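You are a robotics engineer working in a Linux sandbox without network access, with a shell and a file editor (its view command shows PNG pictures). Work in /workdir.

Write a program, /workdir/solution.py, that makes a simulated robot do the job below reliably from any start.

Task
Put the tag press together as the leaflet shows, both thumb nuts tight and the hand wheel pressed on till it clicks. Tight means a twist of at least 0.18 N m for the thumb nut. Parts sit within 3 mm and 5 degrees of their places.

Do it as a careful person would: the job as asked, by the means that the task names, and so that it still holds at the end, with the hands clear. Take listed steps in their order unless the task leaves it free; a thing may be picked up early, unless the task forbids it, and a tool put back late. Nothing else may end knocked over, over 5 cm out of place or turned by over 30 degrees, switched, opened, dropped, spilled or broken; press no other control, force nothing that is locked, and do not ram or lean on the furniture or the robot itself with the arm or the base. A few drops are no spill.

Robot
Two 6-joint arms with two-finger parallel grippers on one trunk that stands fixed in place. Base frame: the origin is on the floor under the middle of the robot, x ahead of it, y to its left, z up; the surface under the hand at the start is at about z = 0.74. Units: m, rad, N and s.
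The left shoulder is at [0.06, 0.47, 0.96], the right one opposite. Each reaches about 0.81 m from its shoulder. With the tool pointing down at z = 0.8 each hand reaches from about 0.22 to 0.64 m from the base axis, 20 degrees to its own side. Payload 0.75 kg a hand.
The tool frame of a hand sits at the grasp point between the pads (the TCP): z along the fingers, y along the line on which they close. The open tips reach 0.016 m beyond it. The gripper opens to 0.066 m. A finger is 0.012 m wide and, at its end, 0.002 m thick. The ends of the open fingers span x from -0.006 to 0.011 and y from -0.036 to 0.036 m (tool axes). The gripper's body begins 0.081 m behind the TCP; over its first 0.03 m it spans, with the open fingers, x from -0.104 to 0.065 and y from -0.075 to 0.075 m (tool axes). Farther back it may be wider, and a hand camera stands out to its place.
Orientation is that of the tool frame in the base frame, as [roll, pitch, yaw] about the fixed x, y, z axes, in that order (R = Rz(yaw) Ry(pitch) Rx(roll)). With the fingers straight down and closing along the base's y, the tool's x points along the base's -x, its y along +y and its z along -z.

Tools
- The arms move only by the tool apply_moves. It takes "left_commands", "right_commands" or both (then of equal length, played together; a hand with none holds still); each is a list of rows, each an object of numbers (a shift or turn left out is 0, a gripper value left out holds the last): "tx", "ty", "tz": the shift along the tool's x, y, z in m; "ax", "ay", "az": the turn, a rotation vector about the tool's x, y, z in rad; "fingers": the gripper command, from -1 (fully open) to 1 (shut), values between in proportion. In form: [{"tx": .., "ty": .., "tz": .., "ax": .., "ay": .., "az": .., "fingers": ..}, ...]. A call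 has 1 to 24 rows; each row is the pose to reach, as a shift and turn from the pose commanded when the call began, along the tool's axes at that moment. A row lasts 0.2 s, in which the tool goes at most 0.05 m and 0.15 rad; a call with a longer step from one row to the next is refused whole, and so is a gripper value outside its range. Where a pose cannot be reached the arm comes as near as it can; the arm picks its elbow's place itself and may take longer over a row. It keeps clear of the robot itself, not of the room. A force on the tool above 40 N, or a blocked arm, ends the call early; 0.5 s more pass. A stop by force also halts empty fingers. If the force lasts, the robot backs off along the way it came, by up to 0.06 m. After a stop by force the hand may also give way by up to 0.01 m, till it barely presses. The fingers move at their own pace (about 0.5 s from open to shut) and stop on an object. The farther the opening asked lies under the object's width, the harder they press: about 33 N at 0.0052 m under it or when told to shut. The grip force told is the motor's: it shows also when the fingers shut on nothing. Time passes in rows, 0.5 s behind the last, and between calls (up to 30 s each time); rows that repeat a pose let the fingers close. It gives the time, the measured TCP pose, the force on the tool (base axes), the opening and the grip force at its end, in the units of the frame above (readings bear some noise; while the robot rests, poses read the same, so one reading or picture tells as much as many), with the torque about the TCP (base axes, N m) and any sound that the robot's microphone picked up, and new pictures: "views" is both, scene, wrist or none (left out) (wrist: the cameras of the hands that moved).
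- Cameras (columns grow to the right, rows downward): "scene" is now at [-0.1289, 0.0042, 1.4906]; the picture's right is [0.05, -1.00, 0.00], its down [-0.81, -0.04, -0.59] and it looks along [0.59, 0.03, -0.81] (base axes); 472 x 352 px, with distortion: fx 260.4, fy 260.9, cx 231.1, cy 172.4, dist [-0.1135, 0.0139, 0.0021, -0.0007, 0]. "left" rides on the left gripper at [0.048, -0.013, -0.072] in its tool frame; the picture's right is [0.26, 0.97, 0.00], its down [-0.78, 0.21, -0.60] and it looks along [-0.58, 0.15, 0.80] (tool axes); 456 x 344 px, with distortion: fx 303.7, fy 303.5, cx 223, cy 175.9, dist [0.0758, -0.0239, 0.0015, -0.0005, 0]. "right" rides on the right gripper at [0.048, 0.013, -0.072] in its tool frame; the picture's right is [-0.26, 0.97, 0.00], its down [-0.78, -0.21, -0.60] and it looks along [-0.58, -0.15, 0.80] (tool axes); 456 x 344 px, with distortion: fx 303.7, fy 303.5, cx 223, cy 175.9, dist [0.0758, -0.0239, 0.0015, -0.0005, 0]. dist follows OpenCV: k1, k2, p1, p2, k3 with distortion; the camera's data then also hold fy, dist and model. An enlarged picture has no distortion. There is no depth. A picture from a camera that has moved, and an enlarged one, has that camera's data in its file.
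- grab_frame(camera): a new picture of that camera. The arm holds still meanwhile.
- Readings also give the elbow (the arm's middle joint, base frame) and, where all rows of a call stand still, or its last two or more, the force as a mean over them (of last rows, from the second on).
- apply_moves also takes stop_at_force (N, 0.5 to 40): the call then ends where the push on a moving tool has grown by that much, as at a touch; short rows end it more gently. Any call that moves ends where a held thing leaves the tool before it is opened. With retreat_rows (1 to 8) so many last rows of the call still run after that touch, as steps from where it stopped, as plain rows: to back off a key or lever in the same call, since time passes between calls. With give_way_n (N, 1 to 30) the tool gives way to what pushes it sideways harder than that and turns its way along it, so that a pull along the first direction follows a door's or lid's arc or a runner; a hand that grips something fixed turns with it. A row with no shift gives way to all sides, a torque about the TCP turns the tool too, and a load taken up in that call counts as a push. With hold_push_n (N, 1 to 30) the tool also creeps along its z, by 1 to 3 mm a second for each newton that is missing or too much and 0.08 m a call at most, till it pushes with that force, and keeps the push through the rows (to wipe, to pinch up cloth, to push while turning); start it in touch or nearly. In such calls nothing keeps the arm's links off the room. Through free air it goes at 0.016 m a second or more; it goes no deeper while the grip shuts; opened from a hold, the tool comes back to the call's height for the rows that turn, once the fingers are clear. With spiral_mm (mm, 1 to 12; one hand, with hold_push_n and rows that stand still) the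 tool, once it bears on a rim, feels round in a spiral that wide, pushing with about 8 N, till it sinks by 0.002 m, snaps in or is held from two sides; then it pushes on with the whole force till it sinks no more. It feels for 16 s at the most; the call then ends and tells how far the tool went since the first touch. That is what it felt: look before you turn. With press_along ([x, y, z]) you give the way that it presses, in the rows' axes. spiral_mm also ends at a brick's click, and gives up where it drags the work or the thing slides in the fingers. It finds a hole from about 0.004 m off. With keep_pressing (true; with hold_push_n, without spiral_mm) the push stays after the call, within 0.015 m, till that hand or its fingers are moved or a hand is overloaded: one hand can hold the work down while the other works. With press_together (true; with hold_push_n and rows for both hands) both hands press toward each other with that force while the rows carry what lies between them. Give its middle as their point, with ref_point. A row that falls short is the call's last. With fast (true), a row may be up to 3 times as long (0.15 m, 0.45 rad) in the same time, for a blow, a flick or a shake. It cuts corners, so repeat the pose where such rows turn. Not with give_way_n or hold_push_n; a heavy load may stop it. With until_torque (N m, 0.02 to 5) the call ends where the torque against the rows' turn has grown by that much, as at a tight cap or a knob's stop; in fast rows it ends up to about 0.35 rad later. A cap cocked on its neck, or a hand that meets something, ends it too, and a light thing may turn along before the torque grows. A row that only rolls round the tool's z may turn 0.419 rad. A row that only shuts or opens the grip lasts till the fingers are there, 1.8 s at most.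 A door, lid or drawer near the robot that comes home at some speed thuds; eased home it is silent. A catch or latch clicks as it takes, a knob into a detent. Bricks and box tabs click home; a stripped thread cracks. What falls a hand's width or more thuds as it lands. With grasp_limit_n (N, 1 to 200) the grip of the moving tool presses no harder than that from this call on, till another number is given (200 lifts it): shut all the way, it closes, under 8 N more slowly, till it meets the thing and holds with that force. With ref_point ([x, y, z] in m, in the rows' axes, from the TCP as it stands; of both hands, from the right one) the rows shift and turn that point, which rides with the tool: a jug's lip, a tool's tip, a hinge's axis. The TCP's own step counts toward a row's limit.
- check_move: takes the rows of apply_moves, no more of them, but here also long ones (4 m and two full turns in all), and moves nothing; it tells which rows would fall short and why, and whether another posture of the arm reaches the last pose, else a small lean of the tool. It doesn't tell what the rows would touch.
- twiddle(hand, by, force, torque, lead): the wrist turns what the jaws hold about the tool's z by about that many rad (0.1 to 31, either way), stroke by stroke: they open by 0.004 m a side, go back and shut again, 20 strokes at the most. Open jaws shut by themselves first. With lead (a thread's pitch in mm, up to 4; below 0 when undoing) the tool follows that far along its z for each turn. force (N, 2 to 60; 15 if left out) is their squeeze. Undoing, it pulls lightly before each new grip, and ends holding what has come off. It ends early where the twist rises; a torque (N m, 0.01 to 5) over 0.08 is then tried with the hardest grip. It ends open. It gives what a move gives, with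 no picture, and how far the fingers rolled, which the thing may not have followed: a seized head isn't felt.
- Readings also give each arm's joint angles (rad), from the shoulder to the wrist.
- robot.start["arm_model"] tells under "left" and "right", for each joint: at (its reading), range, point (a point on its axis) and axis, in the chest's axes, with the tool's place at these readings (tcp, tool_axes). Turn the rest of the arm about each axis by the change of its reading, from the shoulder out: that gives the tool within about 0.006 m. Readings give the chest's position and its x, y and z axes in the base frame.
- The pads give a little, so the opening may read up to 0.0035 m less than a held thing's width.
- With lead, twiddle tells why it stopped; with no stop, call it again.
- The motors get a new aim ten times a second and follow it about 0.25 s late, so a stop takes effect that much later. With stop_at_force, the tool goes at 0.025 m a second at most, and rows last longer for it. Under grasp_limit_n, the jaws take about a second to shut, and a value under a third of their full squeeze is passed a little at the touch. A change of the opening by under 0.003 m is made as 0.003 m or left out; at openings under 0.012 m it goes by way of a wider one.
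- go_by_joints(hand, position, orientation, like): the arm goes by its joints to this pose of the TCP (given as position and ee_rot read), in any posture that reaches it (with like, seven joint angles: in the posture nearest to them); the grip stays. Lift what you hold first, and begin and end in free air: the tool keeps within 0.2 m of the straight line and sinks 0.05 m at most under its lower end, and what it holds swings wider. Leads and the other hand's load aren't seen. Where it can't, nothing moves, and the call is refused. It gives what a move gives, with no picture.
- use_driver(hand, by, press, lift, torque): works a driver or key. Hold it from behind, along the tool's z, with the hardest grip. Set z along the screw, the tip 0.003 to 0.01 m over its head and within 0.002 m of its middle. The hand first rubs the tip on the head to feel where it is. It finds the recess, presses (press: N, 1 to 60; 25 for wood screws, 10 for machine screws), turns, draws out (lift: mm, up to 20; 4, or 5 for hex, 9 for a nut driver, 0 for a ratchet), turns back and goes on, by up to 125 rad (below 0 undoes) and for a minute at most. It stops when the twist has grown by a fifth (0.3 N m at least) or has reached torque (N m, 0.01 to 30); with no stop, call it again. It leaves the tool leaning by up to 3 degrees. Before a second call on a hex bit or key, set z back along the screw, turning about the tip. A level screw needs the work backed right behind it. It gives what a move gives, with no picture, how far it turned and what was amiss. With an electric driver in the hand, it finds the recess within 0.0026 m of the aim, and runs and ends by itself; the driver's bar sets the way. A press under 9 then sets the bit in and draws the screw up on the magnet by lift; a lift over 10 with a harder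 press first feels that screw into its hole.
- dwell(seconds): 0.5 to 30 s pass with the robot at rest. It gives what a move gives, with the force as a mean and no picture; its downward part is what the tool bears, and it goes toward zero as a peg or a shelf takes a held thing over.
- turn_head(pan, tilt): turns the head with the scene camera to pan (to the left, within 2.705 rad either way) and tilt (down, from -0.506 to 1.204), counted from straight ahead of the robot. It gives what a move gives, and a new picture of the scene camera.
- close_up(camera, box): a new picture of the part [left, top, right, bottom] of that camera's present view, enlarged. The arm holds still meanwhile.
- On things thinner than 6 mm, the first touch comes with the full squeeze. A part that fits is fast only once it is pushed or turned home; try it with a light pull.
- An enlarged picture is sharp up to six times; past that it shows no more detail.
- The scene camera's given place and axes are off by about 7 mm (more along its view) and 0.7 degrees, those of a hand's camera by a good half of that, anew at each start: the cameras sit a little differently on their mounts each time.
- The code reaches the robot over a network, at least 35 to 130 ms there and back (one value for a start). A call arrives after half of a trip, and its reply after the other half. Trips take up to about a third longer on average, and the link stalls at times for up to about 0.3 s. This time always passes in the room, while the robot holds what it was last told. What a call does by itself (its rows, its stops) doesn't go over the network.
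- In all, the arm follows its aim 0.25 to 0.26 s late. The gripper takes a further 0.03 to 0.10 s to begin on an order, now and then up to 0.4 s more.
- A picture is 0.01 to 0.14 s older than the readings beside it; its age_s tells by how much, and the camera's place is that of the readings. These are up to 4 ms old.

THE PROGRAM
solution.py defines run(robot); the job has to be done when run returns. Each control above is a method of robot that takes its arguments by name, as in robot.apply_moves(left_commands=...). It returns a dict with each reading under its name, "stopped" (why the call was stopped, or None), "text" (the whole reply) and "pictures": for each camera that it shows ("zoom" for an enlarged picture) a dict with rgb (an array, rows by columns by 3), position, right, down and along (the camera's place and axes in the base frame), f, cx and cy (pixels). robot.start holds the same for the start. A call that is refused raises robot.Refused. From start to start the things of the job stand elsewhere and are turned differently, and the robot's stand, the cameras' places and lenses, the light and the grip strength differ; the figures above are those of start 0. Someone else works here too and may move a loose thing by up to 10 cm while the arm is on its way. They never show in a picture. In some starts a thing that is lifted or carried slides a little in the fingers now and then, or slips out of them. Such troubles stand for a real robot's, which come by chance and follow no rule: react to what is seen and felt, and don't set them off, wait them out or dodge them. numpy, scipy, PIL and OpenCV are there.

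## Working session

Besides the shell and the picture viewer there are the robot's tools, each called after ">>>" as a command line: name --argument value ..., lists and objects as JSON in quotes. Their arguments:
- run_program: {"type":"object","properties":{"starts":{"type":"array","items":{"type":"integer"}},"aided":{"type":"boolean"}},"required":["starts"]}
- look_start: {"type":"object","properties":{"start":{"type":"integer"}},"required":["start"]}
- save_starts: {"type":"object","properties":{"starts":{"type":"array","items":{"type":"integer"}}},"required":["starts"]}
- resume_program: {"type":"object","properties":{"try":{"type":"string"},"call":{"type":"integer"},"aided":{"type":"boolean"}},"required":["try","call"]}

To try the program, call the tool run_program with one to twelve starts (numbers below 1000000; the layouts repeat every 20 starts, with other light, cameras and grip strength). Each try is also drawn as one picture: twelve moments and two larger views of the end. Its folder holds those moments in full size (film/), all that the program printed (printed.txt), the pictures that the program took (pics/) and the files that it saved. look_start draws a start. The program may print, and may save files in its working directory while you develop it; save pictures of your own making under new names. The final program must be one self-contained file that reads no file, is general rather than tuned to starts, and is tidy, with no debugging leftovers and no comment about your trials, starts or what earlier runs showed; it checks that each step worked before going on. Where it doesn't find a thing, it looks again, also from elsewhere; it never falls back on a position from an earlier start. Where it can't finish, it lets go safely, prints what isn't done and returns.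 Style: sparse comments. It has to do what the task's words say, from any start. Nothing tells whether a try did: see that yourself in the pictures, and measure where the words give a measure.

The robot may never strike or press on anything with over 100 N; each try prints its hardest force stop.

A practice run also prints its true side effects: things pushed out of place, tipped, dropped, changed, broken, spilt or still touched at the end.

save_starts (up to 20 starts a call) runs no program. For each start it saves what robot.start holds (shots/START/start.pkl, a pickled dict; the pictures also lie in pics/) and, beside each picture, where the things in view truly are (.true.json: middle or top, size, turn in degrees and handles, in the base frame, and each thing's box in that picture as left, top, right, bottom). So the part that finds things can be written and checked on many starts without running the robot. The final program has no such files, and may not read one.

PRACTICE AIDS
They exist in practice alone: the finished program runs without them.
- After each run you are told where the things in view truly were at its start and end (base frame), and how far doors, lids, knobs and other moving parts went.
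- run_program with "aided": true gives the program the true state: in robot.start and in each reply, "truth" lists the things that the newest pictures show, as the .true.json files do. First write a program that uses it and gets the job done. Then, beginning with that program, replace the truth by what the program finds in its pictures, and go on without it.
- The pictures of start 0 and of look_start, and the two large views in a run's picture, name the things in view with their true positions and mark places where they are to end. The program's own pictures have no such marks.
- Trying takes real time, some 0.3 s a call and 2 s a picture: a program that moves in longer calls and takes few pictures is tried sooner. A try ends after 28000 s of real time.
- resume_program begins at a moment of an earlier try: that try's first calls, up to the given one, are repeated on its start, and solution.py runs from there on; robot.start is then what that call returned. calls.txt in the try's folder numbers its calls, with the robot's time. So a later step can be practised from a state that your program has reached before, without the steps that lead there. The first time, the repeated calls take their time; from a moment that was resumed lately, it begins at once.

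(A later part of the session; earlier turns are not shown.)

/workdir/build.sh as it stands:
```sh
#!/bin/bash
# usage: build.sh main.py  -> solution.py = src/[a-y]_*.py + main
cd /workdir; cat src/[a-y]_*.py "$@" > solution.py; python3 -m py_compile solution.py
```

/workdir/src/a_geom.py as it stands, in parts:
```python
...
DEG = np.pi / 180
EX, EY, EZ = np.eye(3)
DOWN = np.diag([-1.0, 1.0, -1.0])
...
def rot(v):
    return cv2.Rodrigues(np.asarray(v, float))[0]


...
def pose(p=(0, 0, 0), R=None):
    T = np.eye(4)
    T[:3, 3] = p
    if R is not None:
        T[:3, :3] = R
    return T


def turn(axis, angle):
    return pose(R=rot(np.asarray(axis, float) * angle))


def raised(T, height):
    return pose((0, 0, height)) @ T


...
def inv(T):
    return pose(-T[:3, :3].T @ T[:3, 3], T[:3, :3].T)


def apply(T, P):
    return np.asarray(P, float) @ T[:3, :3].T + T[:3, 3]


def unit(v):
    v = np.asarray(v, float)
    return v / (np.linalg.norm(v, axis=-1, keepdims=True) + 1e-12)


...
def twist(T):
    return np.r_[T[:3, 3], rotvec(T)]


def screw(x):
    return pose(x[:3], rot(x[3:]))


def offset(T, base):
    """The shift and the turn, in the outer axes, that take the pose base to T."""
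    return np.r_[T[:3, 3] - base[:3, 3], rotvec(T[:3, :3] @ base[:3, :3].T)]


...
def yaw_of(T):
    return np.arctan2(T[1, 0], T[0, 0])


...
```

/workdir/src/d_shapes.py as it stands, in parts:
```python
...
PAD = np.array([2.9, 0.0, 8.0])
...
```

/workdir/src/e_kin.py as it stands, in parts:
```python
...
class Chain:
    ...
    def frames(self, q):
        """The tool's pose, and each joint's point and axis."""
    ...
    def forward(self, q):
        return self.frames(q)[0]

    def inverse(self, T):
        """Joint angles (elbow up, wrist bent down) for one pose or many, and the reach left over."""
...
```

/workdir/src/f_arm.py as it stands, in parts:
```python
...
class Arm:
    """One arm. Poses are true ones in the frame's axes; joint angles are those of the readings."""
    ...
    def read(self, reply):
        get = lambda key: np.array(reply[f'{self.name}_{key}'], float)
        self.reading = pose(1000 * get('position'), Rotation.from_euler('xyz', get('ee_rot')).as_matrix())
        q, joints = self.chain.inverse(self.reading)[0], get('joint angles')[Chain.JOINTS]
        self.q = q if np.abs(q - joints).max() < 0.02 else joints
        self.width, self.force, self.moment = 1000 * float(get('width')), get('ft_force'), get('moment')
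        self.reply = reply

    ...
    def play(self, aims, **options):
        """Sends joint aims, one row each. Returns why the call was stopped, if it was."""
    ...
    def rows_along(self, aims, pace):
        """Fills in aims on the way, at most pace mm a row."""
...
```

View /workdir/tmp/a.png

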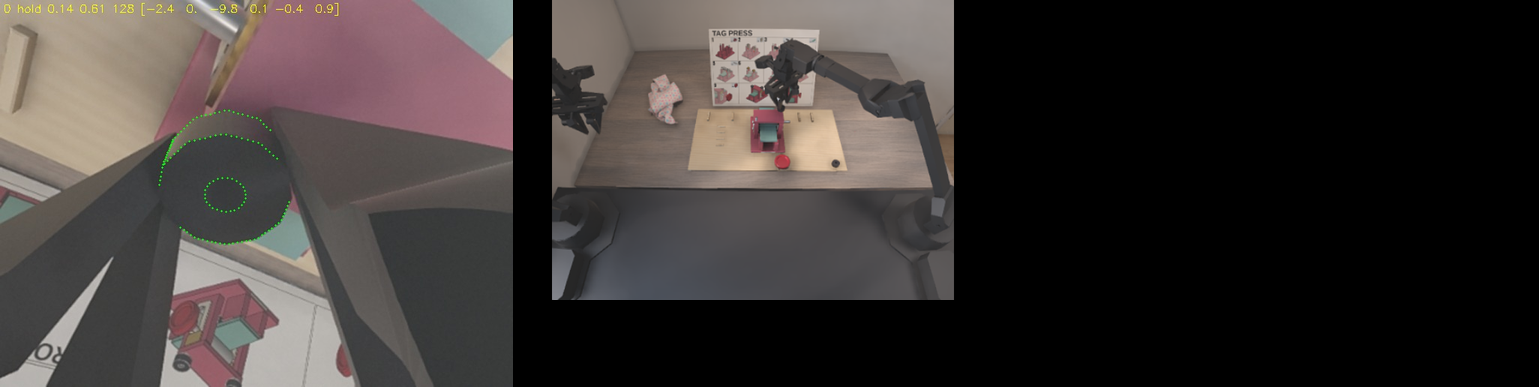

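```bash
cd /workdir && awk '/===== brass block/{n++} n==1' runs/016_start1/notes.txt | grep -E "feed|held up" | cut -c1-110 | head -50; ls runs/00[5-9]*/ | tr '\n' ' '; cat a10.py | head -40
```

```text
    feed 25.00 False [-1.62 -1.35 19.28 -0.8   0.47 -0.1 ] [-4.7 -2.7  1.3]
    feed 16.00 False [-0.14  0.96 15.28  0.17  0.11 -0.13] [5.2 5.1 0.7]
    feed 4.50 False [-0.14  0.22  7.57  0.39 -0.07  0.06] [-3.3 -2.5  9.2]
    feed 4.50 True [-0.07 -0.23  7.03 -0.01 -0.35  0.23] [-3.3  1.5  9.3]
    feed -4.50 False [ 0.72 -0.08  5.67  0.5  -0.24 -0.29] [-5.8 -3.6 19.4]
    feed -4.50 True [ 0.85 -0.19  5.37  0.5  -0.35 -0.18] [-4.6  1.1 20.8]
  held up 5.37 0
    feed 4.50 False [ 0.38 -0.48  7.64  0.33  0.02 -0.07] [3.2 2.9 8.2]
    feed 4.50 True [ 0.39 -0.48  7.62  0.04 -0.37  0.09] [1.5 4.2 9.1]
  held up 7.62 1
    feed 4.50 False [-0.04 -0.13  7.95  0.45  0.13 -0.01] [8.3 7.  5.4]
    feed 4.50 True [-0.19 -0.61  7.93  0.21 -0.09  0.1 ] [7.1 8.  7.5]
  held up 7.93 2
    feed 16.00 False [-0.26  0.37 20.17  0.45 -0.21  0.07] [2.2 2.4 1.4]
    feed 16.00 True [-0.85  0.05 19.35  0.34  0.02  0.07] [-2.9 -3.   1.1]
  held up 19.35 3
    feed 16.00 False [ 3.54  0.71 23.4   0.46 -0.67 -0.  ] [ -9.7 -11.1  -1.2]
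    feed 16.00 True [ 2.64  1.42 19.6   0.46 -0.38 -0.12] [-1.1 -1.2  2.2]
  held up 19.60 4
    feed 25.00 False [ 1.64  1.73 29.3   0.46 -0.55 -0.1 ] [5.4 4.8 0.8]
    feed 25.00 True [-0.49  1.64 26.39  0.46 -0.26 -0.22] [3.2 3.1 0. ]
    feed 16.00 False [ 0.94  1.95 24.4   0.57 -0.67 -0.12] [0.8 0.3 3.3]
    feed 16.00 True [-0.05  0.91 19.77  0.45 -0.55 -0.02] [2.2 0.8 1.4]
  held up 19.77 5
    feed 25.00 False [ 3.78  0.85 30.51  0.58 -0.67 -0.1 ] [3.6 2.2 1.8]
    feed 25.00 True [ 1.56 -0.01 27.77  0.3  -0.09 -0.09] [-2.3 -2.5  1.7]
  held up 27.77 6
    feed 25.00 False [ 2.53  3.54 34.22  0.71 -0.7   0.06] [1.6 0.  1.8]
    feed 25.00 True [ 1.22  2.46 29.38  0.43 -0.52  0.1 ] [2.7 0.9 1.5]
  held up 29.38 7
    feed 31.33 False [ 1.76 -0.31 38.76  0.6  -0.59  0.06] [-5.3 -5.  -0.7]
    feed 31.33 True [-0.03 -0.3  35.75  0.65 -0.41 -0.12] [-1.7 -1.9  0.6]
  held up 35.75 8
    feed 38.28 False [ 3.14  2.26 44.5   0.44 -0.52  0.04] [0.2 1.2 2.4]
    feed 38.28 True [ 1.69  2.46 40.69  0.33 -0.12  0.1 ] [0.1 0.4 1.6]
    feed 25.00 False [ 1.85  1.5  28.15  0.2  -0.35  0.16] [-1.  -0.4  1.6]
    feed 25.00 True [ 1.3  -0.56 23.4  -0.08  0.28 -0.01] [-1.9 -0.6  1.4]
    feed 16.00 False [ 2.16  0.38 17.81 -0.26  0.06  0.08] [2.5 2.4 6.5]
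    feed 13.50 False [ 2.15  0.38 17.83  0.13 -0.29  0.12] [8.1 6.7 4.4]
    feed 13.50 True [ 1.1  -0.51 10.07 -0.5  -0.4   0.44] [0.1 3.1 2.2]
    feed 4.50 False [ 1.11 -0.26  4.81  0.24  0.57 -0.36] [0.6 0.7 2.2]
    feed -4.50 False [ 1.3  -0.22 -0.51  0.12  0.11 -0.1 ] [ 4.5  3.3 10.4]
    feed -4.50 True [ 1.48 -0.09 -0.61 -0.01 -0.52  0.17] [ 2.4  4.7 13.3]
runs/005_start1/: calls.txt film film.png log.pkl pics printed.txt solution.py  runs/006_start14/: calls.txt film film.png log.pkl pics printed.txt solution.py  runs/006_start2/: calls.txt film film.png log.pkl pics printed.txt solution.py  runs/007_start1/: calls.txt film film.png log.pkl pics printed.txt solution.py  runs/008_start1/: calls.txt film film.png log.pkl pics printed.txt solution.py  runs/009_start1/: calls.txt film film.png log.pkl pics printed.txt solution.py from devlib import *
names={'forked bearing':BEARING,'brass pressure block':BLOCK,'black roller':BLACK_ROLLER,'steel roller':STEEL_ROLLER,'press bed plate':BED,'press bridge':BRIDGE,'thumb nut':NUT,'hand wheel':WHEEL}
def true_parts(things,F):
    out=[]
    for t in things:
        k=names.get(t['name'])
        if not k: continue
        p=1000*np.array(t['centre'])-F[:3,3]; yaw=t['yaw']*DEG
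        if k in(BEARING,BLOCK,BRIDGE,BED): yaw+=np.pi/2
        if k is STEEL_ROLLER: p[1]+=10.5
        if k is WHEEL: p[2]+=8
        out.append((k,pose(p,rot(EZ*yaw)),t['tilt']))
    return out
if __name__=='__main__':
  acc={}
  for s in (0,7,13,16,18):
    out,cal,F,st=pickle.load(open(f'runs/010_start{s}/log.pkl','rb'))
    V=[View(o['pictures']['zoom']) for o in out[1:]]
    f=search((V[0],V[0].told,[]),FRAME,[F],30,spread(10,1))[0]; cam=inv(f.T)@V[0].told
    print(s,f.score,tw(inv(F)@f.T))
    board=np.median(V[0].tone[V[0].cover(BOARD,inv(cam))&~V[0].cover(FRAME,inv(cam))],0); print('board',board)
    P=true_parts(st['truth'],F)
    for v in V:
        for k,T,tilt in P+[(type('K',(),dict(name='frame',shape=FRAME)),WORLD,0)]:
            if tilt not in(0,90) or (tilt and k is BLOCK): continue
            m=cv2.erode(v.cover(k.shape,inv(cam)@T).astype(np.uint8),np.ones((3,3)))>0
            if m.sum()>200: acc.setdefault(k.name,[]).append(np.r_[np.median(v.tone[m],0)-board,v.tone[m].std(0)])
        m=~v.cover(BOARD,inv(cam)); m[:150]=0; acc.setdefault('table',[]).append(np.r_[np.median(v.tone[m],0)-board,v.tone[m].std(0)])
    if s==7: tile([draw(v,[(k.shape,inv(cam)@T) for k,T,_ in P]+[(FRAME,inv(cam)),(BOARD,inv(cam))],s=1.5) for v in V[1:]],2)
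  for k,a in acc.items(): a=np.array(a); print(k,len(a),a.mean(0),'between',a[:,:3].std(0))
```

```bash
cd /workdir && cat > exp/s1.py <<'E'


def run(robot):
    rng = np.random.default_rng(1)
    log = []
    for name in ('right', 'left'):
        arm = Arm(robot, name); s = arm.side
        def torques(force):
            T, points, axes = arm.chain.frames(arm.q)
            return np.cross(axes, T[:3, 3] - points) @ force / 1000 + axes @ arm.moment
        def go(path, pace, tag):
            q0, a0 = arm.q, arm.aim
            lead, last, aims = np.clip(arm.aim - arm.q, -PLAY, PLAY), arm.q, []
            for q in path:
                lead, last = np.where(np.abs(q - last) > 0.08 * DEG, np.sign(q - last) * PLAY, lead), q
                aims.append(q + lead)
            rows = arm.rows_along(aims, pace)
            rows += rows[-1:] * 3
            if len(rows) > 24: arm.play(rows[:-24]); rows = rows[-24:]
            arm.play(rows)
            mean = np.array(arm.reply.get(f'{name}_mean force', [np.nan] * 3))
            log.append(dict(arm=name, tag=tag, q0=q0, a0=a0, qt=path[-1], aim=arm.aim, q=arm.q, tau=torques(mean), tau1=torques(arm.force), mean=mean, force=arm.force, t=arm.reply['t'], n=len(rows),
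                            err=offset(arm.chain.forward(arm.q), arm.chain.forward(path[-1]))))
            arm.aim = arm.q - torques(mean if np.isfinite(mean).all() else arm.force) / arm.STIFFNESS
        def line(T):
            A = arm.chain.forward(arm.q); x = twist(inv(A) @ T); n = int(max(np.linalg.norm(x[:3]) / 12, np.linalg.norm(x[3:]) / 0.08)) + 1
            return [arm.chain.inverse(A @ screw(x * (k + 1) / n))[0] for k in range(n)]
        PLAY = arm.PLAY
        if name == 'right':
            other = Arm(robot, 'left'); other.run([other.home], 40); arm.read(other.reply)
        else:
            arm.read(prev.reply); arm.aim = arm.q
        for spot, tilt in (((430, 90 * s, 960), 0), ((400, -40 * s, 960), 30), ((330, 250 * s, 950), 10)):
            out = unit((np.array(spot) - arm.chain.shoulder) * [1, 1, 0])
            T = pose(spot, rot(np.cross(out, EZ) * tilt * DEG) @ DOWN)
            go(line(T), 30, 'travel')
            for rep in range(2):
                z = 0
                for d in (12, 9, 4, 6, 3, 9):
                    z -= d; go(line(raised(T, z)), 4, f'down{d}')
                for k in range(4):
                    go(line(pose((*rng.normal(0, 1.5, 2), z)) @ T), 4, 'side')
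                go(line(raised(T, z + 11)), 4, 'up11'); go(line(raised(T, z + 2)), 4, 'down9'); go(line(T), 8, 'up')
            for a in (-60, 60, -60, 0):
                c = apply(T, PAD); U = arm.chain.forward(arm.q); a0 = yaw_of(U @ inv(T))
                go([arm.chain.inverse(pose(c) @ turn(EZ, b) @ pose(-c) @ T)[0] for b in np.linspace(a0, a * DEG, 16)[1:]], 30, 'roll')
            go(line(raised(T, -15)), 4, 'down15')
            for k in range(3):
                q0, a0 = arm.q, arm.aim
                arm.read(robot.dwell(seconds=3)); mean = np.array(arm.reply[f'{name}_mean force'])
                log.append(dict(arm=name, tag='dwell', q0=q0, a0=a0, qt=q0, aim=a0, q=arm.q, tau=torques(mean), tau1=torques(arm.force), mean=mean, force=arm.force, t=arm.reply['t'], n=15, err=offset(arm.chain.forward(arm.q), arm.chain.forward(q0))))
        go([arm.home], 40, 'travel'); prev = arm
    pickle.dump(log, open('log.pkl', 'wb'))
E
./build.sh exp/s1.py
```

```text
(no output)
```

>>> run_program --starts '[1]'

```text
start 1: the program ran to its end; ended at 653 s after 230 calls; force stops 0; side effects: none; picture: runs/019_start1/film.png
truly, at the start (base frame, m): forked bearing middle [0.366, 0.05, 0.772], turned 28.0 degrees; brass pressure block middle [0.474, -0.292, 0.755], turned 138.0 degrees; forked bearing middle [0.344, 0.156, 0.772], turned 52.0 degrees; brass pressure block middle [0.384, -0.317, 0.755], turned -168.0 degrees; black roller middle [0.415, 0.115, 0.76], turned 0.0 degrees; steel roller middle [0.475, 0.105, 0.76], turned 1.0 degrees; press bed plate middle [0.54, 0.122, 0.76], turned 0.0 degrees; press bridge middle [0.538, -0.22, 0.76], turned -90.0 degrees; thumb nut middle [0.317, -0.298, 0.754], turned 127.0 degrees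; thumb nut middle [0.325, -0.232, 0.754], turned 172.0 degrees; hand wheel middle [0.317, -0.108, 0.76], turned -110.0 degrees; tag press frame middle [0.45, -0.06, 0.807], turned -90.0 degrees; tag press board middle [0.44, -0.06, 0.748], turned -90.0 degrees; tea towel middle [0.643, 0.377, 0.762], its own corners [[0.779, 0.391, 0.741], [0.659, 0.439, 0.741], [0.516, 0.293, 0.741], [0.623, 0.431, 0.77]], 20% lying open; tag press leaflet middle [0.702, -0.048, 0.873], turned -90.0 degrees
truly, at the end (base frame, m): forked bearing middle [0.366, 0.05, 0.772], turned 28.0 degrees; brass pressure block middle [0.474, -0.292, 0.755], turned 138.0 degrees; forked bearing middle [0.344, 0.156, 0.772], turned 52.0 degrees; brass pressure block middle [0.384, -0.317, 0.755], turned -168.0 degrees; black roller middle [0.415, 0.115, 0.76], turned 0.0 degrees; steel roller middle [0.475, 0.105, 0.76], turned 1.0 degrees; press bed plate middle [0.54, 0.122, 0.76], turned 0.0 degrees; press bridge middle [0.538, -0.22, 0.76], turned -90.0 degrees; thumb nut middle [0.317, -0.298, 0.754], turned 127.0 degrees; thumb nut middle [0.325, -0.232, 0.754], turned 172.0 degrees; hand wheel middle [0.317, -0.108, 0.76], turned -110.0 degrees; tea towel middle [0.643, 0.377, 0.762], its own corners [[0.779, 0.391, 0.741], [0.659, 0.439, 0.741], [0.516, 0.293, 0.741], [0.623, 0.431, 0.77]], 20% lying open
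```

```bash
cd /workdir && cat > a19.py <<'E'
from devlib import *
L=pickle.load(open('runs/019_start1/log.pkl','rb'))
K=Arm.STIFFNESS
print('nan',sum(not np.isfinite(e['mean']).all() for e in L),len(L))
for arm in('right','left'):
    E=[e for e in L if e['arm']==arm]
    # consistency: change of (aim-q) vs change of tau
    A=np.array([(e['aim']-e['q'])-(e['a0']-e['q0']) for p,e in zip(E,E[1:]) if e['tag'] not in('travel','roll')])
    B=np.array([-(e['tau']-p['tau']) for p,e in zip(E,E[1:]) if e['tag'] not in('travel','roll')])
    k=(A*B).sum(0)/(A*A).sum(0); print(arm,'K',k,'resid deg',(A-B/k).std(0)/DEG,'signal',A.std(0)/DEG)
    for j in range(6):
        s=[]
        for sign in(1,-1):
            v=np.array([-e['tau'][j]/K[j]/DEG for e in E if (e['q'][j]-e['q0'][j])*sign>0.3*DEG and e['tag']!='roll' and e['tag']!='travel']); s.append(f'{len(v)} {v.mean():.2f}+-{v.std():.2f}' if len(v) else '-')
        print(' joint',j,s)
    for tag in dict.fromkeys(e['tag'] for e in E):
        X=np.array([e['err'] for e in E if e['tag']==tag])*[1,1,1,57,57,57]; print('  ',tag,len(X),X.mean(0),X.std(0))
E=[e for e in L if e['arm']=='right']
for e in E[:36]: print(e['tag'].ljust(7),'want',(e['qt']-e['q0'])/DEG,'got',(e['q']-e['q0'])/DEG,'w',-e['tau']/K/DEG)
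E
python3 a19.py
```

```text
nan 0 212
right K [ 50.91  84.31 164.13  32.46 106.1   16.17] resid deg [0.21 0.98 0.71 0.33 0.81 0.34] signal [0.32 0.74 0.57 0.28 0.37 0.41]
 joint 0 ['11 0.33+-0.16', '9 -0.37+-0.19']
 joint 1 ['26 0.23+-0.12', '17 -0.28+-0.23']
 joint 2 ['40 0.40+-0.24', '21 -0.47+-0.18']
 joint 3 ['30 0.28+-0.90', '30 -0.27+-0.79']
 joint 4 ['32 0.22+-1.53', '45 0.46+-1.89']
 joint 5 ['22 0.43+-0.35', '21 -0.53+-0.29']
   travel 4 [-0.62  1.32 -4.    0.12 -0.24  0.22] [2.15 4.72 4.46 1.95 1.05 0.42]
   down12 6 [-0.1   0.33  2.5   0.55 -0.05 -0.19] [5.65 7.4  6.12 2.1  2.16 0.39]
   down9 18 [ 0.84  0.39  0.03  0.07 -0.28  0.08] [4.95 4.87 6.24 1.55 1.49 0.46]
   down4 6 [ 1.83  0.83 -0.8   0.13 -0.6   0.17] [5.06 3.68 4.15 1.23 1.49 0.38]
   down6 6 [ 2.38  2.   -0.78  0.48 -0.65  0.14] [4.46 5.96 5.62 1.91 1.31 0.35]
   down3 6 [ 1.52  2.03 -0.35  0.45 -0.29 -0.08] [1.87 1.95 1.59 0.75 0.59 0.25]
   side 24 [ 0.84  0.2  -0.7   0.09 -0.25 -0.03] [5.35 6.7  5.75 2.05 1.47 0.56]
   up11 6 [-3.15 -2.18 -5.57 -0.94  1.07 -0.24] [3.6  6.1  6.83 1.9  1.26 0.53]
   up 6 [ 1.33  3.5   2.85  1.7  -0.67 -0.33] [2.54 2.95 7.28 1.39 1.16 0.43]
   roll 12 [-1.93 -7.07 -3.46 -1.5   1.03 -0.45] [13.48 13.87 11.04  3.27  2.72  2.19]
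   down15 3 [-0.03  7.73  5.53  2.02 -0.54 -0.14] [4.84 7.55 7.55 2.2  1.54 0.4 ]
   dwell 9 [-0.38  0.06 -0.43 -0.05  0.05  0.01] [0.13 0.14 0.16 0.05 0.05 0.04]
left K [ 43.59  60.92 122.08  28.61  52.2   15.17] resid deg [0.24 1.36 0.95 0.35 1.75 0.37] signal [0.3  0.77 0.67 0.26 0.41 0.36]
 joint 0 ['13 0.29+-0.13', '13 -0.25+-0.14']
 joint 1 ['29 0.14+-0.16', '18 -0.32+-0.20']
 joint 2 ['37 0.32+-0.28', '23 -0.41+-0.23']
 joint 3 ['37 0.32+-0.68', '31 -0.43+-0.62']
 joint 4 ['30 -0.31+-1.49', '42 0.66+-1.94']
 joint 5 ['20 0.25+-0.41', '16 -0.45+-0.31']
   travel 4 [ 3.15 -2.13  4.08 -0.93 -1.19 -0.21] [4.34 4.66 9.81 1.87 1.58 0.2 ]
   down12 6 [ 1.37 -1.37  4.73 -0.47 -0.51  0.11] [6.11 7.63 6.85 2.39 1.87 0.2 ]
   down9 18 [-1.75  2.14 -3.78  0.77  0.54 -0.02] [5.05 5.56 6.07 1.68 1.45 0.36]
   down4 6 [ 1.1  -2.   -0.22 -0.45 -0.39 -0.06] [3.73 3.73 2.08 1.1  1.06 0.34]
   down6 6 [ 0.25  1.93 -3.45  0.77 -0.17 -0.28] [4.97 5.99 4.09 1.74 1.42 0.34]
   down3 6 [ 1.28 -2.37  0.5  -0.66 -0.35  0.26] [4.   2.74 2.81 0.83 1.23 0.35]
   side 24 [-0.15 -1.18  0.58 -0.42  0.04  0.16] [5.27 4.66 7.11 1.63 1.59 0.48]
   up11 6 [-2.35  4.67 -7.15  1.69  1.3   0.04] [2.33 2.44 4.05 0.89 1.03 0.67]
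   up 6 [ 3.72 -3.9   4.97 -2.2  -1.5   0.13] [3.59 4.23 6.23 1.79 1.63 0.33]
   roll 12 [-6.2   3.18 -4.49  1.26  1.3  -0.35] [13.19  8.93  7.55  2.4   1.9   2.06]
   down15 3 [ 6.77 -6.1   6.97 -1.77 -2.15 -0.15] [2.05 3.16 6.31 1.41 0.49 0.4 ]
   dwell 9 [ 0.02  0.24 -0.19  0.02  0.03  0.03] [0.22 0.12 0.5  0.06 0.05 0.05]
travel  want [ -4.41  30.02 -19.97   0.11 -10.98  -4.14] got [ -4.2   30.54 -19.94  -0.02 -10.82  -3.71] w [-0.19 -0.36 -0.96 -0.73 -4.37 -0.6 ]
down12  want [-0.22 -0.44  2.12  0.13 -2.39 -0.42] got [-0.68 -0.03  3.28  1.09  1.2  -0.64] w [-0.28  0.2   0.67 -0.67  3.25 -0.61]
down9   want [ 0.46 -0.27  0.32 -0.96 -5.21  0.22] got [ 0.42 -0.63  0.19 -0.49 -8.12  0.75] w [ 0.45 -0.02  0.55  0.66  3.19  0.53]
down4   want [ 0.04  0.44  0.75 -0.47  2.21 -0.53] got [ 0.02  0.01  0.23 -1.23 -1.24 -0.65] w [ 0.47  0.23  0.4   0.31  1.51 -0.62]
down6   want [0.02 0.57 1.41 0.76 2.41 0.11] got [0.   0.45 1.   0.48 1.26 0.02] w [0.16 0.32 0.27 0.04 0.44 0.1 ]
down3   want [0.02 0.2  0.83 0.28 0.65 0.09] got [0.02 0.6  0.72 0.22 0.43 0.2 ] w [ 0.23  0.25  0.13  1.2  -0.11  0.66]
down9   want [-0.01 -0.12  1.34  0.06 -1.29 -0.11] got [-0.01 -0.06  1.29 -0.74 -1.06 -0.61] w [ 0.08  0.23  0.6  -0.3   2.45 -0.43]
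side    want [ 0.06  0.25 -0.5   0.8   0.01  0.55] got [ 0.01 -0.02  0.01  0.82 -2.71  0.79] w [ 0.21 -0.33 -0.64  0.97 -2.51  0.78]
side    want [-0.19 -0.3   0.52 -0.02  2.28 -0.48] got [-0.24 -0.05  0.83 -0.89  4.53 -0.83] w [-0.37  0.13  0.6  -0.68  3.02 -0.51]
side    want [ 0.18  0.37 -1.42  0.87 -1.77  0.48] got [ 0.22  0.1  -2.35  1.34 -4.17  0.48] w [ 0.28 -0.27 -0.88  1.3  -4.12  0.74]
side    want [ 0.14 -0.08  1.54 -0.47  2.13  0.18] got [ 0.25  0.02  2.96 -1.77  5.49  0.14] w [ 0.24  0.2   0.5   0.07  2.16 -0.21]
up11    want [-0.23 -0.45 -2.9   1.3  -1.52 -0.09] got [-0.01 -0.31 -3.55  1.34 -3.09 -0.21] w [-0.07 -0.46 -0.47  0.07 -0.94 -0.05]
down9   want [-0.22  0.14  1.9  -0.04  0.05  0.12] got [-0.08  0.08  2.64 -0.06  0.36 -0.06] w [-0.3   0.27  0.45 -0.4   1.6   0.22]
up      want [-0.14 -0.69 -7.27  0.01  6.96  0.18] got [-0.31 -1.06 -6.43  0.43  5.24 -0.03] w [-0.37 -0.44 -0.26 -0.4   0.21  0.  ]
down12  want [ 0.17  0.44  1.31 -0.42 -0.51  0.22] got [ 0.28  0.01  1.27 -0.   -0.88  0.63] w [ 0.61  0.3   0.23  0.85  0.31 -0.16]
down9   want [-0.11  0.57  1.51 -0.41 -1.24 -0.41] got [ 0.01  0.85  1.1  -1.13 -1.35 -0.33] w [-0.13  0.38  0.31 -0.74  0.27 -0.54]
down4   want [-0.12 -0.19  1.03  0.72 -0.59 -0.08] got [ 0.03 -0.05  1.35  0.94 -1.12  0.02] w [-0.43  0.22  0.76 -0.31  3.42  0.05]
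down6   want [-0.15  0.    0.57 -0.23 -0.51 -0.11] got [-0.2  -0.02  0.16  0.24 -3.83 -0.18] w [-0.34  0.04  0.35 -0.48  1.81 -0.48]
down3   want [ 0.05  0.1   0.85 -0.47  2.81  0.08] got [-0.04 -0.03  0.81 -0.1   0.64  0.01] w [-0.14  0.21  0.72 -0.59  3.39  0.53]
down9   want [ 0.08  0.42  1.27 -0.36  0.66  0.06] got [ 0.04  0.12  0.56  0.25 -2.51  0.11] w [-0.01  0.23  0.26  0.01  0.75 -0.2 ]
side    want [ 0.04  0.47  0.39 -0.62  3.31 -0.05] got [-0.05  0.6   0.22 -0.64  2.64 -0.05] w [ 0.03  0.3   0.25 -0.03  0.36  0.05]
side    want [ 0.16 -0.15  0.21  0.03  0.65  0.07] got [ 0.03 -0.04  0.32 -0.04  0.5   0.03] w [ 0.21  0.18  0.53 -0.01  2.46 -0.44]
side    want [ 0.14 -0.5   0.59  0.06 -0.15  0.04] got [ 0.43 -0.76  0.67 -0.03 -2.75 -0.01] w [0.47 0.1  0.83 1.13 4.22 0.07]
side    want [-0.23  0.53 -0.56  0.1   2.81  0.11] got [-0.51  0.06 -1.18 -0.58 -1.01  0.15] w [-0.24 -0.36 -0.69 -0.66 -2.62  0.14]
up11    want [ 0.15  0.09 -0.83  0.67  5.65 -0.17] got [-0.02  0.01 -0.46  1.02  8.06 -0.02] w [-0.2  -0.28 -0.7  -0.72 -2.86  0.02]
down9   want [ 0.17  0.36  0.88 -0.35 -3.93 -0.15] got [ 0.29  0.57  1.95  0.66 -1.48 -0.24] w [ 0.01  0.31  0.39 -0.26  0.94 -0.4 ]
up      want [-0.12 -0.97 -7.6  -1.01  4.83  0.1 ] got [ 0.05 -0.73 -7.43 -0.78  3.96  0.06] w [-0.05 -0.43 -0.26 -0.23  0.16  0.06]
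roll    want [-0.25 -1.05  1.27 -0.21  0.2  59.96] got [-0.17 -1.16  1.07 -0.08  0.15 59.83] w [-0.27  0.17  0.92  0.07  4.78  0.44]
roll    want [   0.31    1.16   -1.65   -0.19    0.92 -119.48] got [  -0.1     0.27   -2.64   -0.55   -3.26 -119.47] w [ 0.26 -0.35 -0.95 -0.04 -4.38 -0.57]
roll    want [  0.02  -0.16   2.84   0.41   3.31 119.6 ] got [  0.2    0.36   4.67   0.59   6.61 119.87] w [0.06 0.03 0.61 0.33 3.51 0.61]
roll    want [ -0.1    0.29  -3.26  -0.19  -2.63 -60.19] got [ -0.33  -1.36  -3.22  -0.33  -6.19 -60.51] w [-0.27 -0.16 -0.32 -0.52 -1.41 -0.64]
down15  want [0.23 1.78 2.6  0.14 0.78 0.31] got [0.39 1.77 3.33 0.6  1.9  0.64] w [ 0.22  0.14 -0.1   0.43 -1.07  0.56]
dwell   want [0. 0. 0. 0. 0. 0.] got [ 0.02 -0.01  0.1   0.   -0.09  0.02] w [ 0.3   0.05 -0.24  0.61 -1.47  0.45]
dwell   want [0. 0. 0. 0. 0. 0.] got [ 0.05  0.18 -0.25  0.    0.24  0.05] w [ 0.27  0.04 -0.22  0.65 -1.37  0.67]
dwell   want [0. 0. 0. 0. 0. 0.] got [ 0.02 -0.01  0.1   0.   -0.09  0.02] w [ 0.12  0.05 -0.19  0.4  -1.24  0.56]
travel  want [ 10.3   -4.15   8.59  -0.44 -36.44  10.1 ] got [ 10.34  -3.39   8.52  -0.38 -34.56   9.28] w [ 0.31 -0.02  0.58  0.58  2.82  0.49]
```

```bash
cd /workdir && cat > a19b.py <<'E'
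from devlib import *
L=pickle.load(open('runs/019_start1/log.pkl','rb'))
for arm in('right','left'):
    E=[e for e in L if e['arm']==arm]
    ok=[(p,e) for p,e in zip(E,E[1:]) if e['tag'] not in('travel','roll','dwell') and p['tag']!='dwell']
    A=np.array([(e['aim']-e['q'])-(e['a0']-e['q0']) for p,e in ok])
    B=np.array([-(e['tau']-p['tau']) for p,e in ok])
    M=np.linalg.lstsq(A,B,rcond=None)[0].T; print(arm); print(M.round(0)); print('resid Nm',(B-A@M.T).std(0),'signal',B.std(0))
E=[e for e in L if e['arm']=='right']
for e in E[:12]: print(e['tag'].ljust(7),'dcmd',(e['aim']-e['a0'])/DEG,'dq',(e['q']-e['q0'])/DEG,'tau',-e['tau'],e['mean'],e['force'])
E
python3 a19b.py
```

```text
right
[[ 50.   1.   3.  20.   5.  -2.]
 [ 16.  50. 133. -38. 127.  -6.]
 [ -1. -77. 217. -66. 265.  -9.]
 [ 17.   1.  -1.  27.   1.  13.]
 [  4. -83. 114. -45. 178.  -4.]
 [  0.   0.  -1.  17.  -1.  14.]]
resid Nm [0.16 0.57 1.19 0.1  0.77 0.06] signal [0.35 1.91 2.77 0.26 1.75 0.16]
left
[[ 44.   1.  -0.  15.   2.  -3.]
 [ 19.  55. 125.  -1. 109. -13.]
 [ 19. -62. 188.  -7. 248.  -8.]
 [ 16.   1.  -1.  29.  -4.  16.]
 [ 10. -75. 100. -10. 164.  -7.]
 [  0.   0.  -1.  18.  -2.  15.]]
resid Nm [0.17 0.63 1.31 0.09 0.82 0.06] signal [0.31 1.75 2.62 0.23 1.72 0.14]
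travel  dcmd [ -4.76  30.47 -20.1    0.11 -11.41  -4.34] dq [ -4.2   30.54 -19.94  -0.02 -10.82  -3.71] tau [-0.14 -1.67 -3.79 -0.13 -2.82 -0.11] [-10.19  -9.85  -3.03] [-10.  -10.   -2.7]
down12  dcmd [-0.36 -0.63  3.38  0.94  1.9  -0.07] dq [-0.68 -0.03  3.28  1.09  1.2  -0.64] tau [-0.21  0.92  2.67 -0.12  2.1  -0.11] [6.67 7.72 1.2 ] [6.  6.8 0.6]
down9   dcmd [ 1.07 -1.02 -0.06 -0.38 -8.53  1.08] dq [ 0.42 -0.63  0.19 -0.49 -8.12  0.75] tau [ 0.34 -0.1   2.17  0.12  2.06  0.1 ] [ 8.13  7.23 -0.34] [ 8.   7.2 -1.5]
down4   dcmd [-0.08  1.01  0.5  -1.22 -0.9  -1.31] dq [ 0.02  0.01  0.23 -1.23 -1.24 -0.65] tau [ 0.35  1.08  1.57  0.05  0.98 -0.11] [3.39 2.82 1.69] [2.7 2.9 1.6]
down6   dcmd [-0.12  0.89  1.31  0.53  0.98  0.49] dq [0.   0.45 1.   0.48 1.26 0.02] tau [0.12 1.49 1.08 0.01 0.28 0.02] [0.8  0.45 2.57] [-0.1  0.6  2.3]
down3   dcmd [0.02 0.43 0.86 0.32 0.29 0.24] dq [0.02 0.6  0.72 0.22 0.43 0.2 ] tau [ 0.18  1.16  0.52  0.21 -0.07  0.12] [-0.14 -0.94  2.08] [ 0.  -1.   1.4]
down9   dcmd [-0.01 -0.92  1.51 -1.06 -1.26 -1.02] dq [-0.01 -0.06  1.29 -0.74 -1.06 -0.61] tau [ 0.06  1.06  2.37 -0.05  1.58 -0.08] [5.82 5.96 1.47] [6.6 6.1 2.6]
side    dcmd [ 0.06  0.58 -1.39  1.18 -2.36  1.24] dq [ 0.01 -0.02  0.01  0.82 -2.71  0.79] tau [ 0.16 -1.51 -2.52  0.17 -1.62  0.14] [-4.81 -5.74 -1.99] [-4.6 -6.3 -2.1]
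side    dcmd [-0.73 -0.52  1.45 -0.91  4.87 -1.51] dq [-0.24 -0.05  0.83 -0.89  4.53 -0.83] tau [-0.28  0.58  2.39 -0.12  1.95 -0.09] [5.97 7.02 0.06] [5.9 6.5 0. ]
side    dcmd [ 0.88  0.79 -2.32  1.63 -4.87  1.24] dq [ 0.22  0.1  -2.35  1.34 -4.17  0.48] tau [ 0.21 -1.25 -3.5   0.23 -2.66  0.13] [-8.59 -9.77 -1.37] [-9.8 -9.7 -1. ]
side    dcmd [ 0.14 -0.08  2.73 -1.85  6.33 -0.31] dq [ 0.25  0.02  2.96 -1.77  5.49  0.14] tau [ 0.18  0.92  1.98  0.01  1.4  -0.04] [4.72 4.42 0.91] [4.7 4.  0.5]
up11    dcmd [-0.23 -1.2  -3.7   1.31 -3.76 -0.09] dq [-0.01 -0.31 -3.55  1.34 -3.09 -0.21] tau [-0.05 -2.13 -1.86  0.01 -0.61 -0.01] [-2.33 -2.24 -3.89] [-2.  -3.6 -3.3]
```

```bash
cd /workdir && cat > a19b.py <<'E'
from devlib import *
L=pickle.load(open('runs/019_start1/log.pkl','rb'))
class R: start=pickle.load(open('shots/1/start.pkl','rb'))
for name in('right','left'):
    arm=Arm(R,name)
    E=[e for e in L if e['arm']==name]
    for e in E:
        T,p,a=arm.chain.frames(e['q']); Jv=np.cross(a,T[:3,3]-p)/1000
        m=e['tau']-Jv@e['mean']; e['f']=Jv@e['mean']; e['m']=m; e['Jv']=Jv; e['a']=a; e['M']=np.linalg.lstsq(a,m,rcond=None)[0]
    ok=[(p,e) for p,e in zip(E,E[1:]) if e['tag'] not in('travel','roll','dwell') and p['tag']!='dwell']
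    A=np.array([(e['aim']-e['q'])-(e['a0']-e['q0']) for p,e in ok])
    for key in('f','m'):
        B=np.array([-(e[key]-p[key]) for p,e in ok])
        M=np.linalg.lstsq(A,B,rcond=None)[0].T; print(name,key); print(M.round(0)); print('resid Nm',(B-A@M.T).std(0),'signal',B.std(0))
    for e in E[:14]: print(e['tag'].ljust(7),'dq',(e['q']-e['q0'])/DEG,'f',-e['f'][:3],'m',-e['m'][3:])
    A2=np.cumsum([(e['aim']-e['q'])-(e['a0']-e['q0']) for e in E[1:30]],0)/DEG
    print(A2[:14])
    break
E
python3 a19b.py
```

```text
right f
[[ 51.   0.   3.  34.   5.  11.]
 [ 18.  48. 134. -44. 120.  -6.]
 [  1. -78. 218. -72. 258.  -9.]
 [ 18.   0.   0.  11.   2.   4.]
 [  7. -84. 115. -51. 170.  -4.]
 [  0.  -0.   0.  -0.   0.   0.]]
resid Nm [0.19 0.63 1.25 0.07 0.81 0.  ] signal [0.45 1.91 2.79 0.16 1.76 0.  ]
right m
[[ -1.   0.  -0. -14.   0. -14.]
 [ -2.   2.  -1.   6.   7.   0.]
 [ -2.   2.  -1.   6.   7.   0.]
 [ -1.   0.  -1.  16.  -1.   9.]
 [ -2.   2.  -1.   7.   7.   0.]
 [  0.   0.  -1.  17.  -1.  14.]]
resid Nm [0.06 0.14 0.14 0.07 0.14 0.06] signal [0.15 0.16 0.16 0.13 0.16 0.16]
travel  dq [ -4.2   30.54 -19.94  -0.02 -10.82  -3.71] f [-0.25 -1.67 -3.79] m [-0.03  0.   -0.11]
down12  dq [-0.68 -0.03  3.28  1.09  1.2  -0.64] f [-0.32  0.83  2.58] m [ 0.03  0.09 -0.11]
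down9   dq [ 0.42 -0.63  0.19 -0.49 -8.12  0.75] f [ 0.44 -0.    2.27] m [-0.04 -0.1   0.1 ]
down4   dq [ 0.02  0.01  0.23 -1.23 -1.24 -0.65] f [0.24 1.   1.49] m [-0.04  0.08 -0.11]
down6   dq [0.   0.45 1.   0.48 1.26 0.02] f [0.14 1.4  0.98] m [-0.05  0.09  0.02]
down3   dq [0.02 0.6  0.72 0.22 0.43 0.2 ] f [0.3  1.08 0.44] m [0.1  0.08 0.12]
down9   dq [-0.01 -0.06  1.29 -0.74 -1.06 -0.61] f [-0.02  1.14  2.44] m [-0.06 -0.08 -0.08]
side    dq [ 0.01 -0.02  0.01  0.82 -2.71  0.79] f [ 0.3  -1.39 -2.41] m [ 0.06 -0.11  0.14]
side    dq [-0.24 -0.05  0.83 -0.89  4.53 -0.83] f [-0.37  0.46  2.27] m [ 0.01  0.12 -0.09]
side    dq [ 0.22  0.1  -2.35  1.34 -4.17  0.48] f [ 0.34 -1.2  -3.45] m [ 0.09 -0.05  0.13]
side    dq [ 0.25  0.02  2.96 -1.77  5.49  0.14] f [0.14 0.79 1.86] m [-0.06  0.13 -0.04]
up11    dq [-0.01 -0.31 -3.55  1.34 -3.09 -0.21] f [-0.06 -2.19 -1.93] m [ 0.04  0.06 -0.01]
down9   dq [-0.08  0.08  2.64 -0.06  0.36 -0.06] f [-0.19  1.18  1.71] m [-0.    0.08  0.04]
up      dq [-0.31 -1.06 -6.43  0.43  5.24 -0.03] f [-0.28 -2.06 -1.03] m [0.03 0.01 0.  ]
[[ 0.32 -0.6   0.1  -0.15  0.7   0.57]
 [ 0.96 -0.99 -0.15 -0.04  0.29  0.9 ]
 [ 0.86  0.    0.12 -0.02  0.63  0.24]
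 [ 0.75  0.44  0.43  0.03  0.35  0.7 ]
 [ 0.74  0.27  0.57  0.13  0.21  0.75]
 [ 0.75 -0.59  0.8  -0.19  0.01  0.34]
 [ 0.79  0.   -0.6   0.17  0.37  0.78]
 [ 0.3  -0.47  0.02  0.15  0.7   0.1 ]
 [ 0.97  0.22  0.05  0.44 -0.    0.85]
 [ 0.86  0.13 -0.18  0.36  0.84  0.4 ]
 [ 0.64 -0.76 -0.33  0.32  0.16  0.53]
 [ 0.24  0.31 -0.3   0.34  0.72  0.71]
 [ 0.41 -0.15 -1.89  0.25  0.92  0.93]
 [ 1.    1.27 -1.29  0.15  1.    0.76]]
```

```bash
cd /workdir && cat > a19c.py <<'E'
from devlib import *
L=pickle.load(open('runs/019_start1/log.pkl','rb'))
class R: start=pickle.load(open('shots/1/start.pkl','rb'))
name='right'
arm=Arm(R,name); F=arm.chain.forward
E=[e for e in L if e['arm']==name]
C=F(E[0]['q0'])
for e in E:
    T,p,a=arm.chain.frames(e['q']); Jv=np.cross(a,T[:3,3]-p)/1000
    e['f']=Jv@e['mean']; e['m']=e['tau']-e['f']
    C=C@inv(F(e['a0']-arm.SAG))@F(e['aim']-arm.SAG); e['lag']=arm.chain.inverse(C)[0]-e['q']
for e in E[:30]: print(e['tag'].ljust(7),'dq',((e['q']-e['q0'])/DEG).round(1),'lag',e['lag']/DEG,'f',-e['f'][:3].round(1),'m',-e['m'][3:])
E
python3 a19c.py
```

```text
travel  dq [ -4.2  30.5 -19.9  -0.  -10.8  -3.7] lag [-0.55 -0.15  0.12  0.05 -0.81 -0.62] f [-0.3 -1.7 -3.8] m [-0.03  0.   -0.11]
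down12  dq [-0.7 -0.   3.3  1.1  1.2 -0.6] lag [-0.21 -0.92  0.49 -0.15 -0.2  -0.  ] f [-0.3  0.8  2.6] m [ 0.03  0.09 -0.11]
down9   dq [ 0.4 -0.6  0.2 -0.5 -8.1  0.7] lag [ 0.43 -1.43  0.46 -0.2  -0.72  0.37] f [ 0.4 -0.   2.3] m [-0.04 -0.1   0.1 ]
down4   dq [ 0.   0.   0.2 -1.2 -1.2 -0.6] lag [ 0.31 -0.23  0.34 -0.19 -0.19 -0.21] f [0.2 1.  1.5] m [-0.04  0.08 -0.11]
down6   dq [0.  0.4 1.  0.5 1.3 0. ] lag [ 0.18  0.31  0.45 -0.12 -0.38  0.24] f [0.1 1.4 1. ] m [-0.05  0.09  0.02]
down3   dq [0.  0.6 0.7 0.2 0.4 0.2] lag [ 0.17  0.16  0.56 -0.01 -0.5   0.28] f [0.3 1.1 0.4] m [0.1  0.08 0.12]
down9   dq [-0.  -0.1  1.3 -0.7 -1.1 -0.6] lag [ 0.18 -0.69  0.75 -0.33 -0.69 -0.11] f [-0.   1.1  2.4] m [-0.06 -0.08 -0.08]
side    dq [ 0.  -0.   0.   0.8 -2.7  0.8] lag [ 0.22 -0.13 -0.6   0.02 -0.35  0.27] f [ 0.3 -1.4 -2.4] m [ 0.06 -0.11  0.14]
side    dq [-0.2 -0.   0.8 -0.9  4.5 -0.8] lag [-0.27 -0.61 -0.02 -0.1   0.   -0.43] f [-0.4  0.5  2.3] m [ 0.01  0.12 -0.09]
side    dq [ 0.2  0.1 -2.4  1.3 -4.2  0.5] lag [ 0.38  0.01  0.08  0.15 -0.71  0.26] f [ 0.3 -1.2 -3.5] m [ 0.09 -0.05  0.13]
side    dq [ 0.2  0.   3.  -1.8  5.5  0.1] lag [ 0.25 -0.28  0.18  0.01 -0.02 -0.27] f [0.1 0.8 1.9] m [-0.06  0.13 -0.04]
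up11    dq [-0.  -0.3 -3.6  1.3 -3.1 -0.2] lag [ 0.03 -1.46  0.56  0.   -0.92 -0.2 ] f [-0.1 -2.2 -1.9] m [ 0.04  0.06 -0.01]
down9   dq [-0.1  0.1  2.6 -0.1  0.4 -0.1] lag [-0.38 -0.42  0.66 -0.01 -0.41 -0.02] f [-0.2  1.2  1.7] m [-0.    0.08  0.04]
up      dq [-0.3 -1.1 -6.4  0.4  5.2 -0. ] lag [-0.25 -1.41 -0.   -0.08 -0.61  0.21] f [-0.3 -2.1 -1. ] m [0.03 0.01 0.  ]
down12  dq [ 0.3  0.   1.3 -0.  -0.9  0.6] lag [ 0.35  0.09  0.45 -0.17 -0.47  0.04] f [0.4 1.3 0.8] m [-0.01  0.09 -0.03]
down9   dq [ 0.   0.8  1.1 -1.1 -1.4 -0.3] lag [-0.08  0.11  0.85 -0.39 -0.7  -0.1 ] f [-0.2  1.9  1.4] m [-0.07 -0.13 -0.1 ]
down4   dq [ 0.  -0.   1.4  0.9 -1.1  0. ] lag [-0.43 -0.97  0.53  0.2  -0.53  0.06] f [-0.3  1.2  3.1] m [ 0.07 -0.13  0.01]
down6   dq [-0.2 -0.   0.2  0.2 -3.8 -0.2] lag [-0.28 -0.94  0.47 -0.03 -0.71 -0.17] f [-0.3  0.3  1.5] m [ 0.05 -0.1  -0.09]
down3   dq [-0.  -0.   0.8 -0.1  0.6  0. ] lag [-0.18 -0.75  0.35  0.02 -0.23  0.13] f [-0.   0.9  2.7] m [-0.09  0.09  0.1 ]
down9   dq [ 0.   0.1  0.6  0.3 -2.5  0.1] lag [-0.12  0.05  0.31 -0.08 -0.21 -0.21] f [-0.   1.   0.9] m [ 0.02  0.11 -0.04]
side    dq [-0.1  0.6  0.2 -0.6  2.6 -0.1] lag [-0.03  0.27  0.46 -0.14 -0.18 -0.2 ] f [0.  1.3 0.9] m [-0.02  0.06  0.01]
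side    dq [ 0.  -0.   0.3 -0.   0.5  0. ] lag [ 0.4  -0.71  0.43 -0.07 -0.32 -0.17] f [0.1 0.7 2. ] m [-0.03  0.12 -0.08]
side    dq [ 0.4 -0.8  0.7 -0.  -2.7 -0. ] lag [ 0.24 -1.28  0.31 -0.   -0.36  0.08] f [0.4 0.6 3.4] m [ 0.06 -0.11  0.01]
side    dq [-0.5  0.1 -1.2 -0.6 -1.   0.2] lag [-0.29 -0.38 -0.27 -0.3  -0.62  0.26] f [-0.2 -1.7 -2.7] m [-0.05  0.01  0.03]
up11    dq [-0.   0.  -0.5  1.   8.1 -0. ] lag [-0.12 -0.28 -0.26  0.12 -0.32 -0.23] f [-0.1 -1.3 -2.8] m [-0.08  0.06  0.  ]
down9   dq [ 0.3  0.6  2.   0.7 -1.5 -0.2] lag [ 0.32  0.08  0.11 -0.21 -0.2  -0.15] f [-0.1  1.5  1.6] m [-0.01 -0.09 -0.07]
up      dq [ 0.1 -0.7 -7.4 -0.8  4.   0.1] lag [ 0.15 -1.34 -0.15 -0.27 -0.45  0.06] f [-0.  -2.  -1.1] m [-0.03  0.06  0.01]
roll    dq [-0.2 -1.2  1.1 -0.1  0.1 59.8] lag [-0.22 -1.33  0.57 -0.26 -0.46  0.38] f [-0.1  0.9  3.7] m [ 0.06 -0.09  0.08]
roll    dq [  -0.1    0.3   -2.6   -0.5   -3.3 -119.5] lag [ 0.13 -0.1   0.33 -0.07 -0.93 -0.3 ] f [ 0.1 -1.7 -3.9] m [-0.03  0.11 -0.1 ]
roll    dq [  0.2   0.4   4.7   0.6   6.6 119.9] lag [ 0.03 -1.09  0.18 -0.06 -0.09  0.29] f [0.2 0.  2.3] m [0.   0.08 0.11]
```

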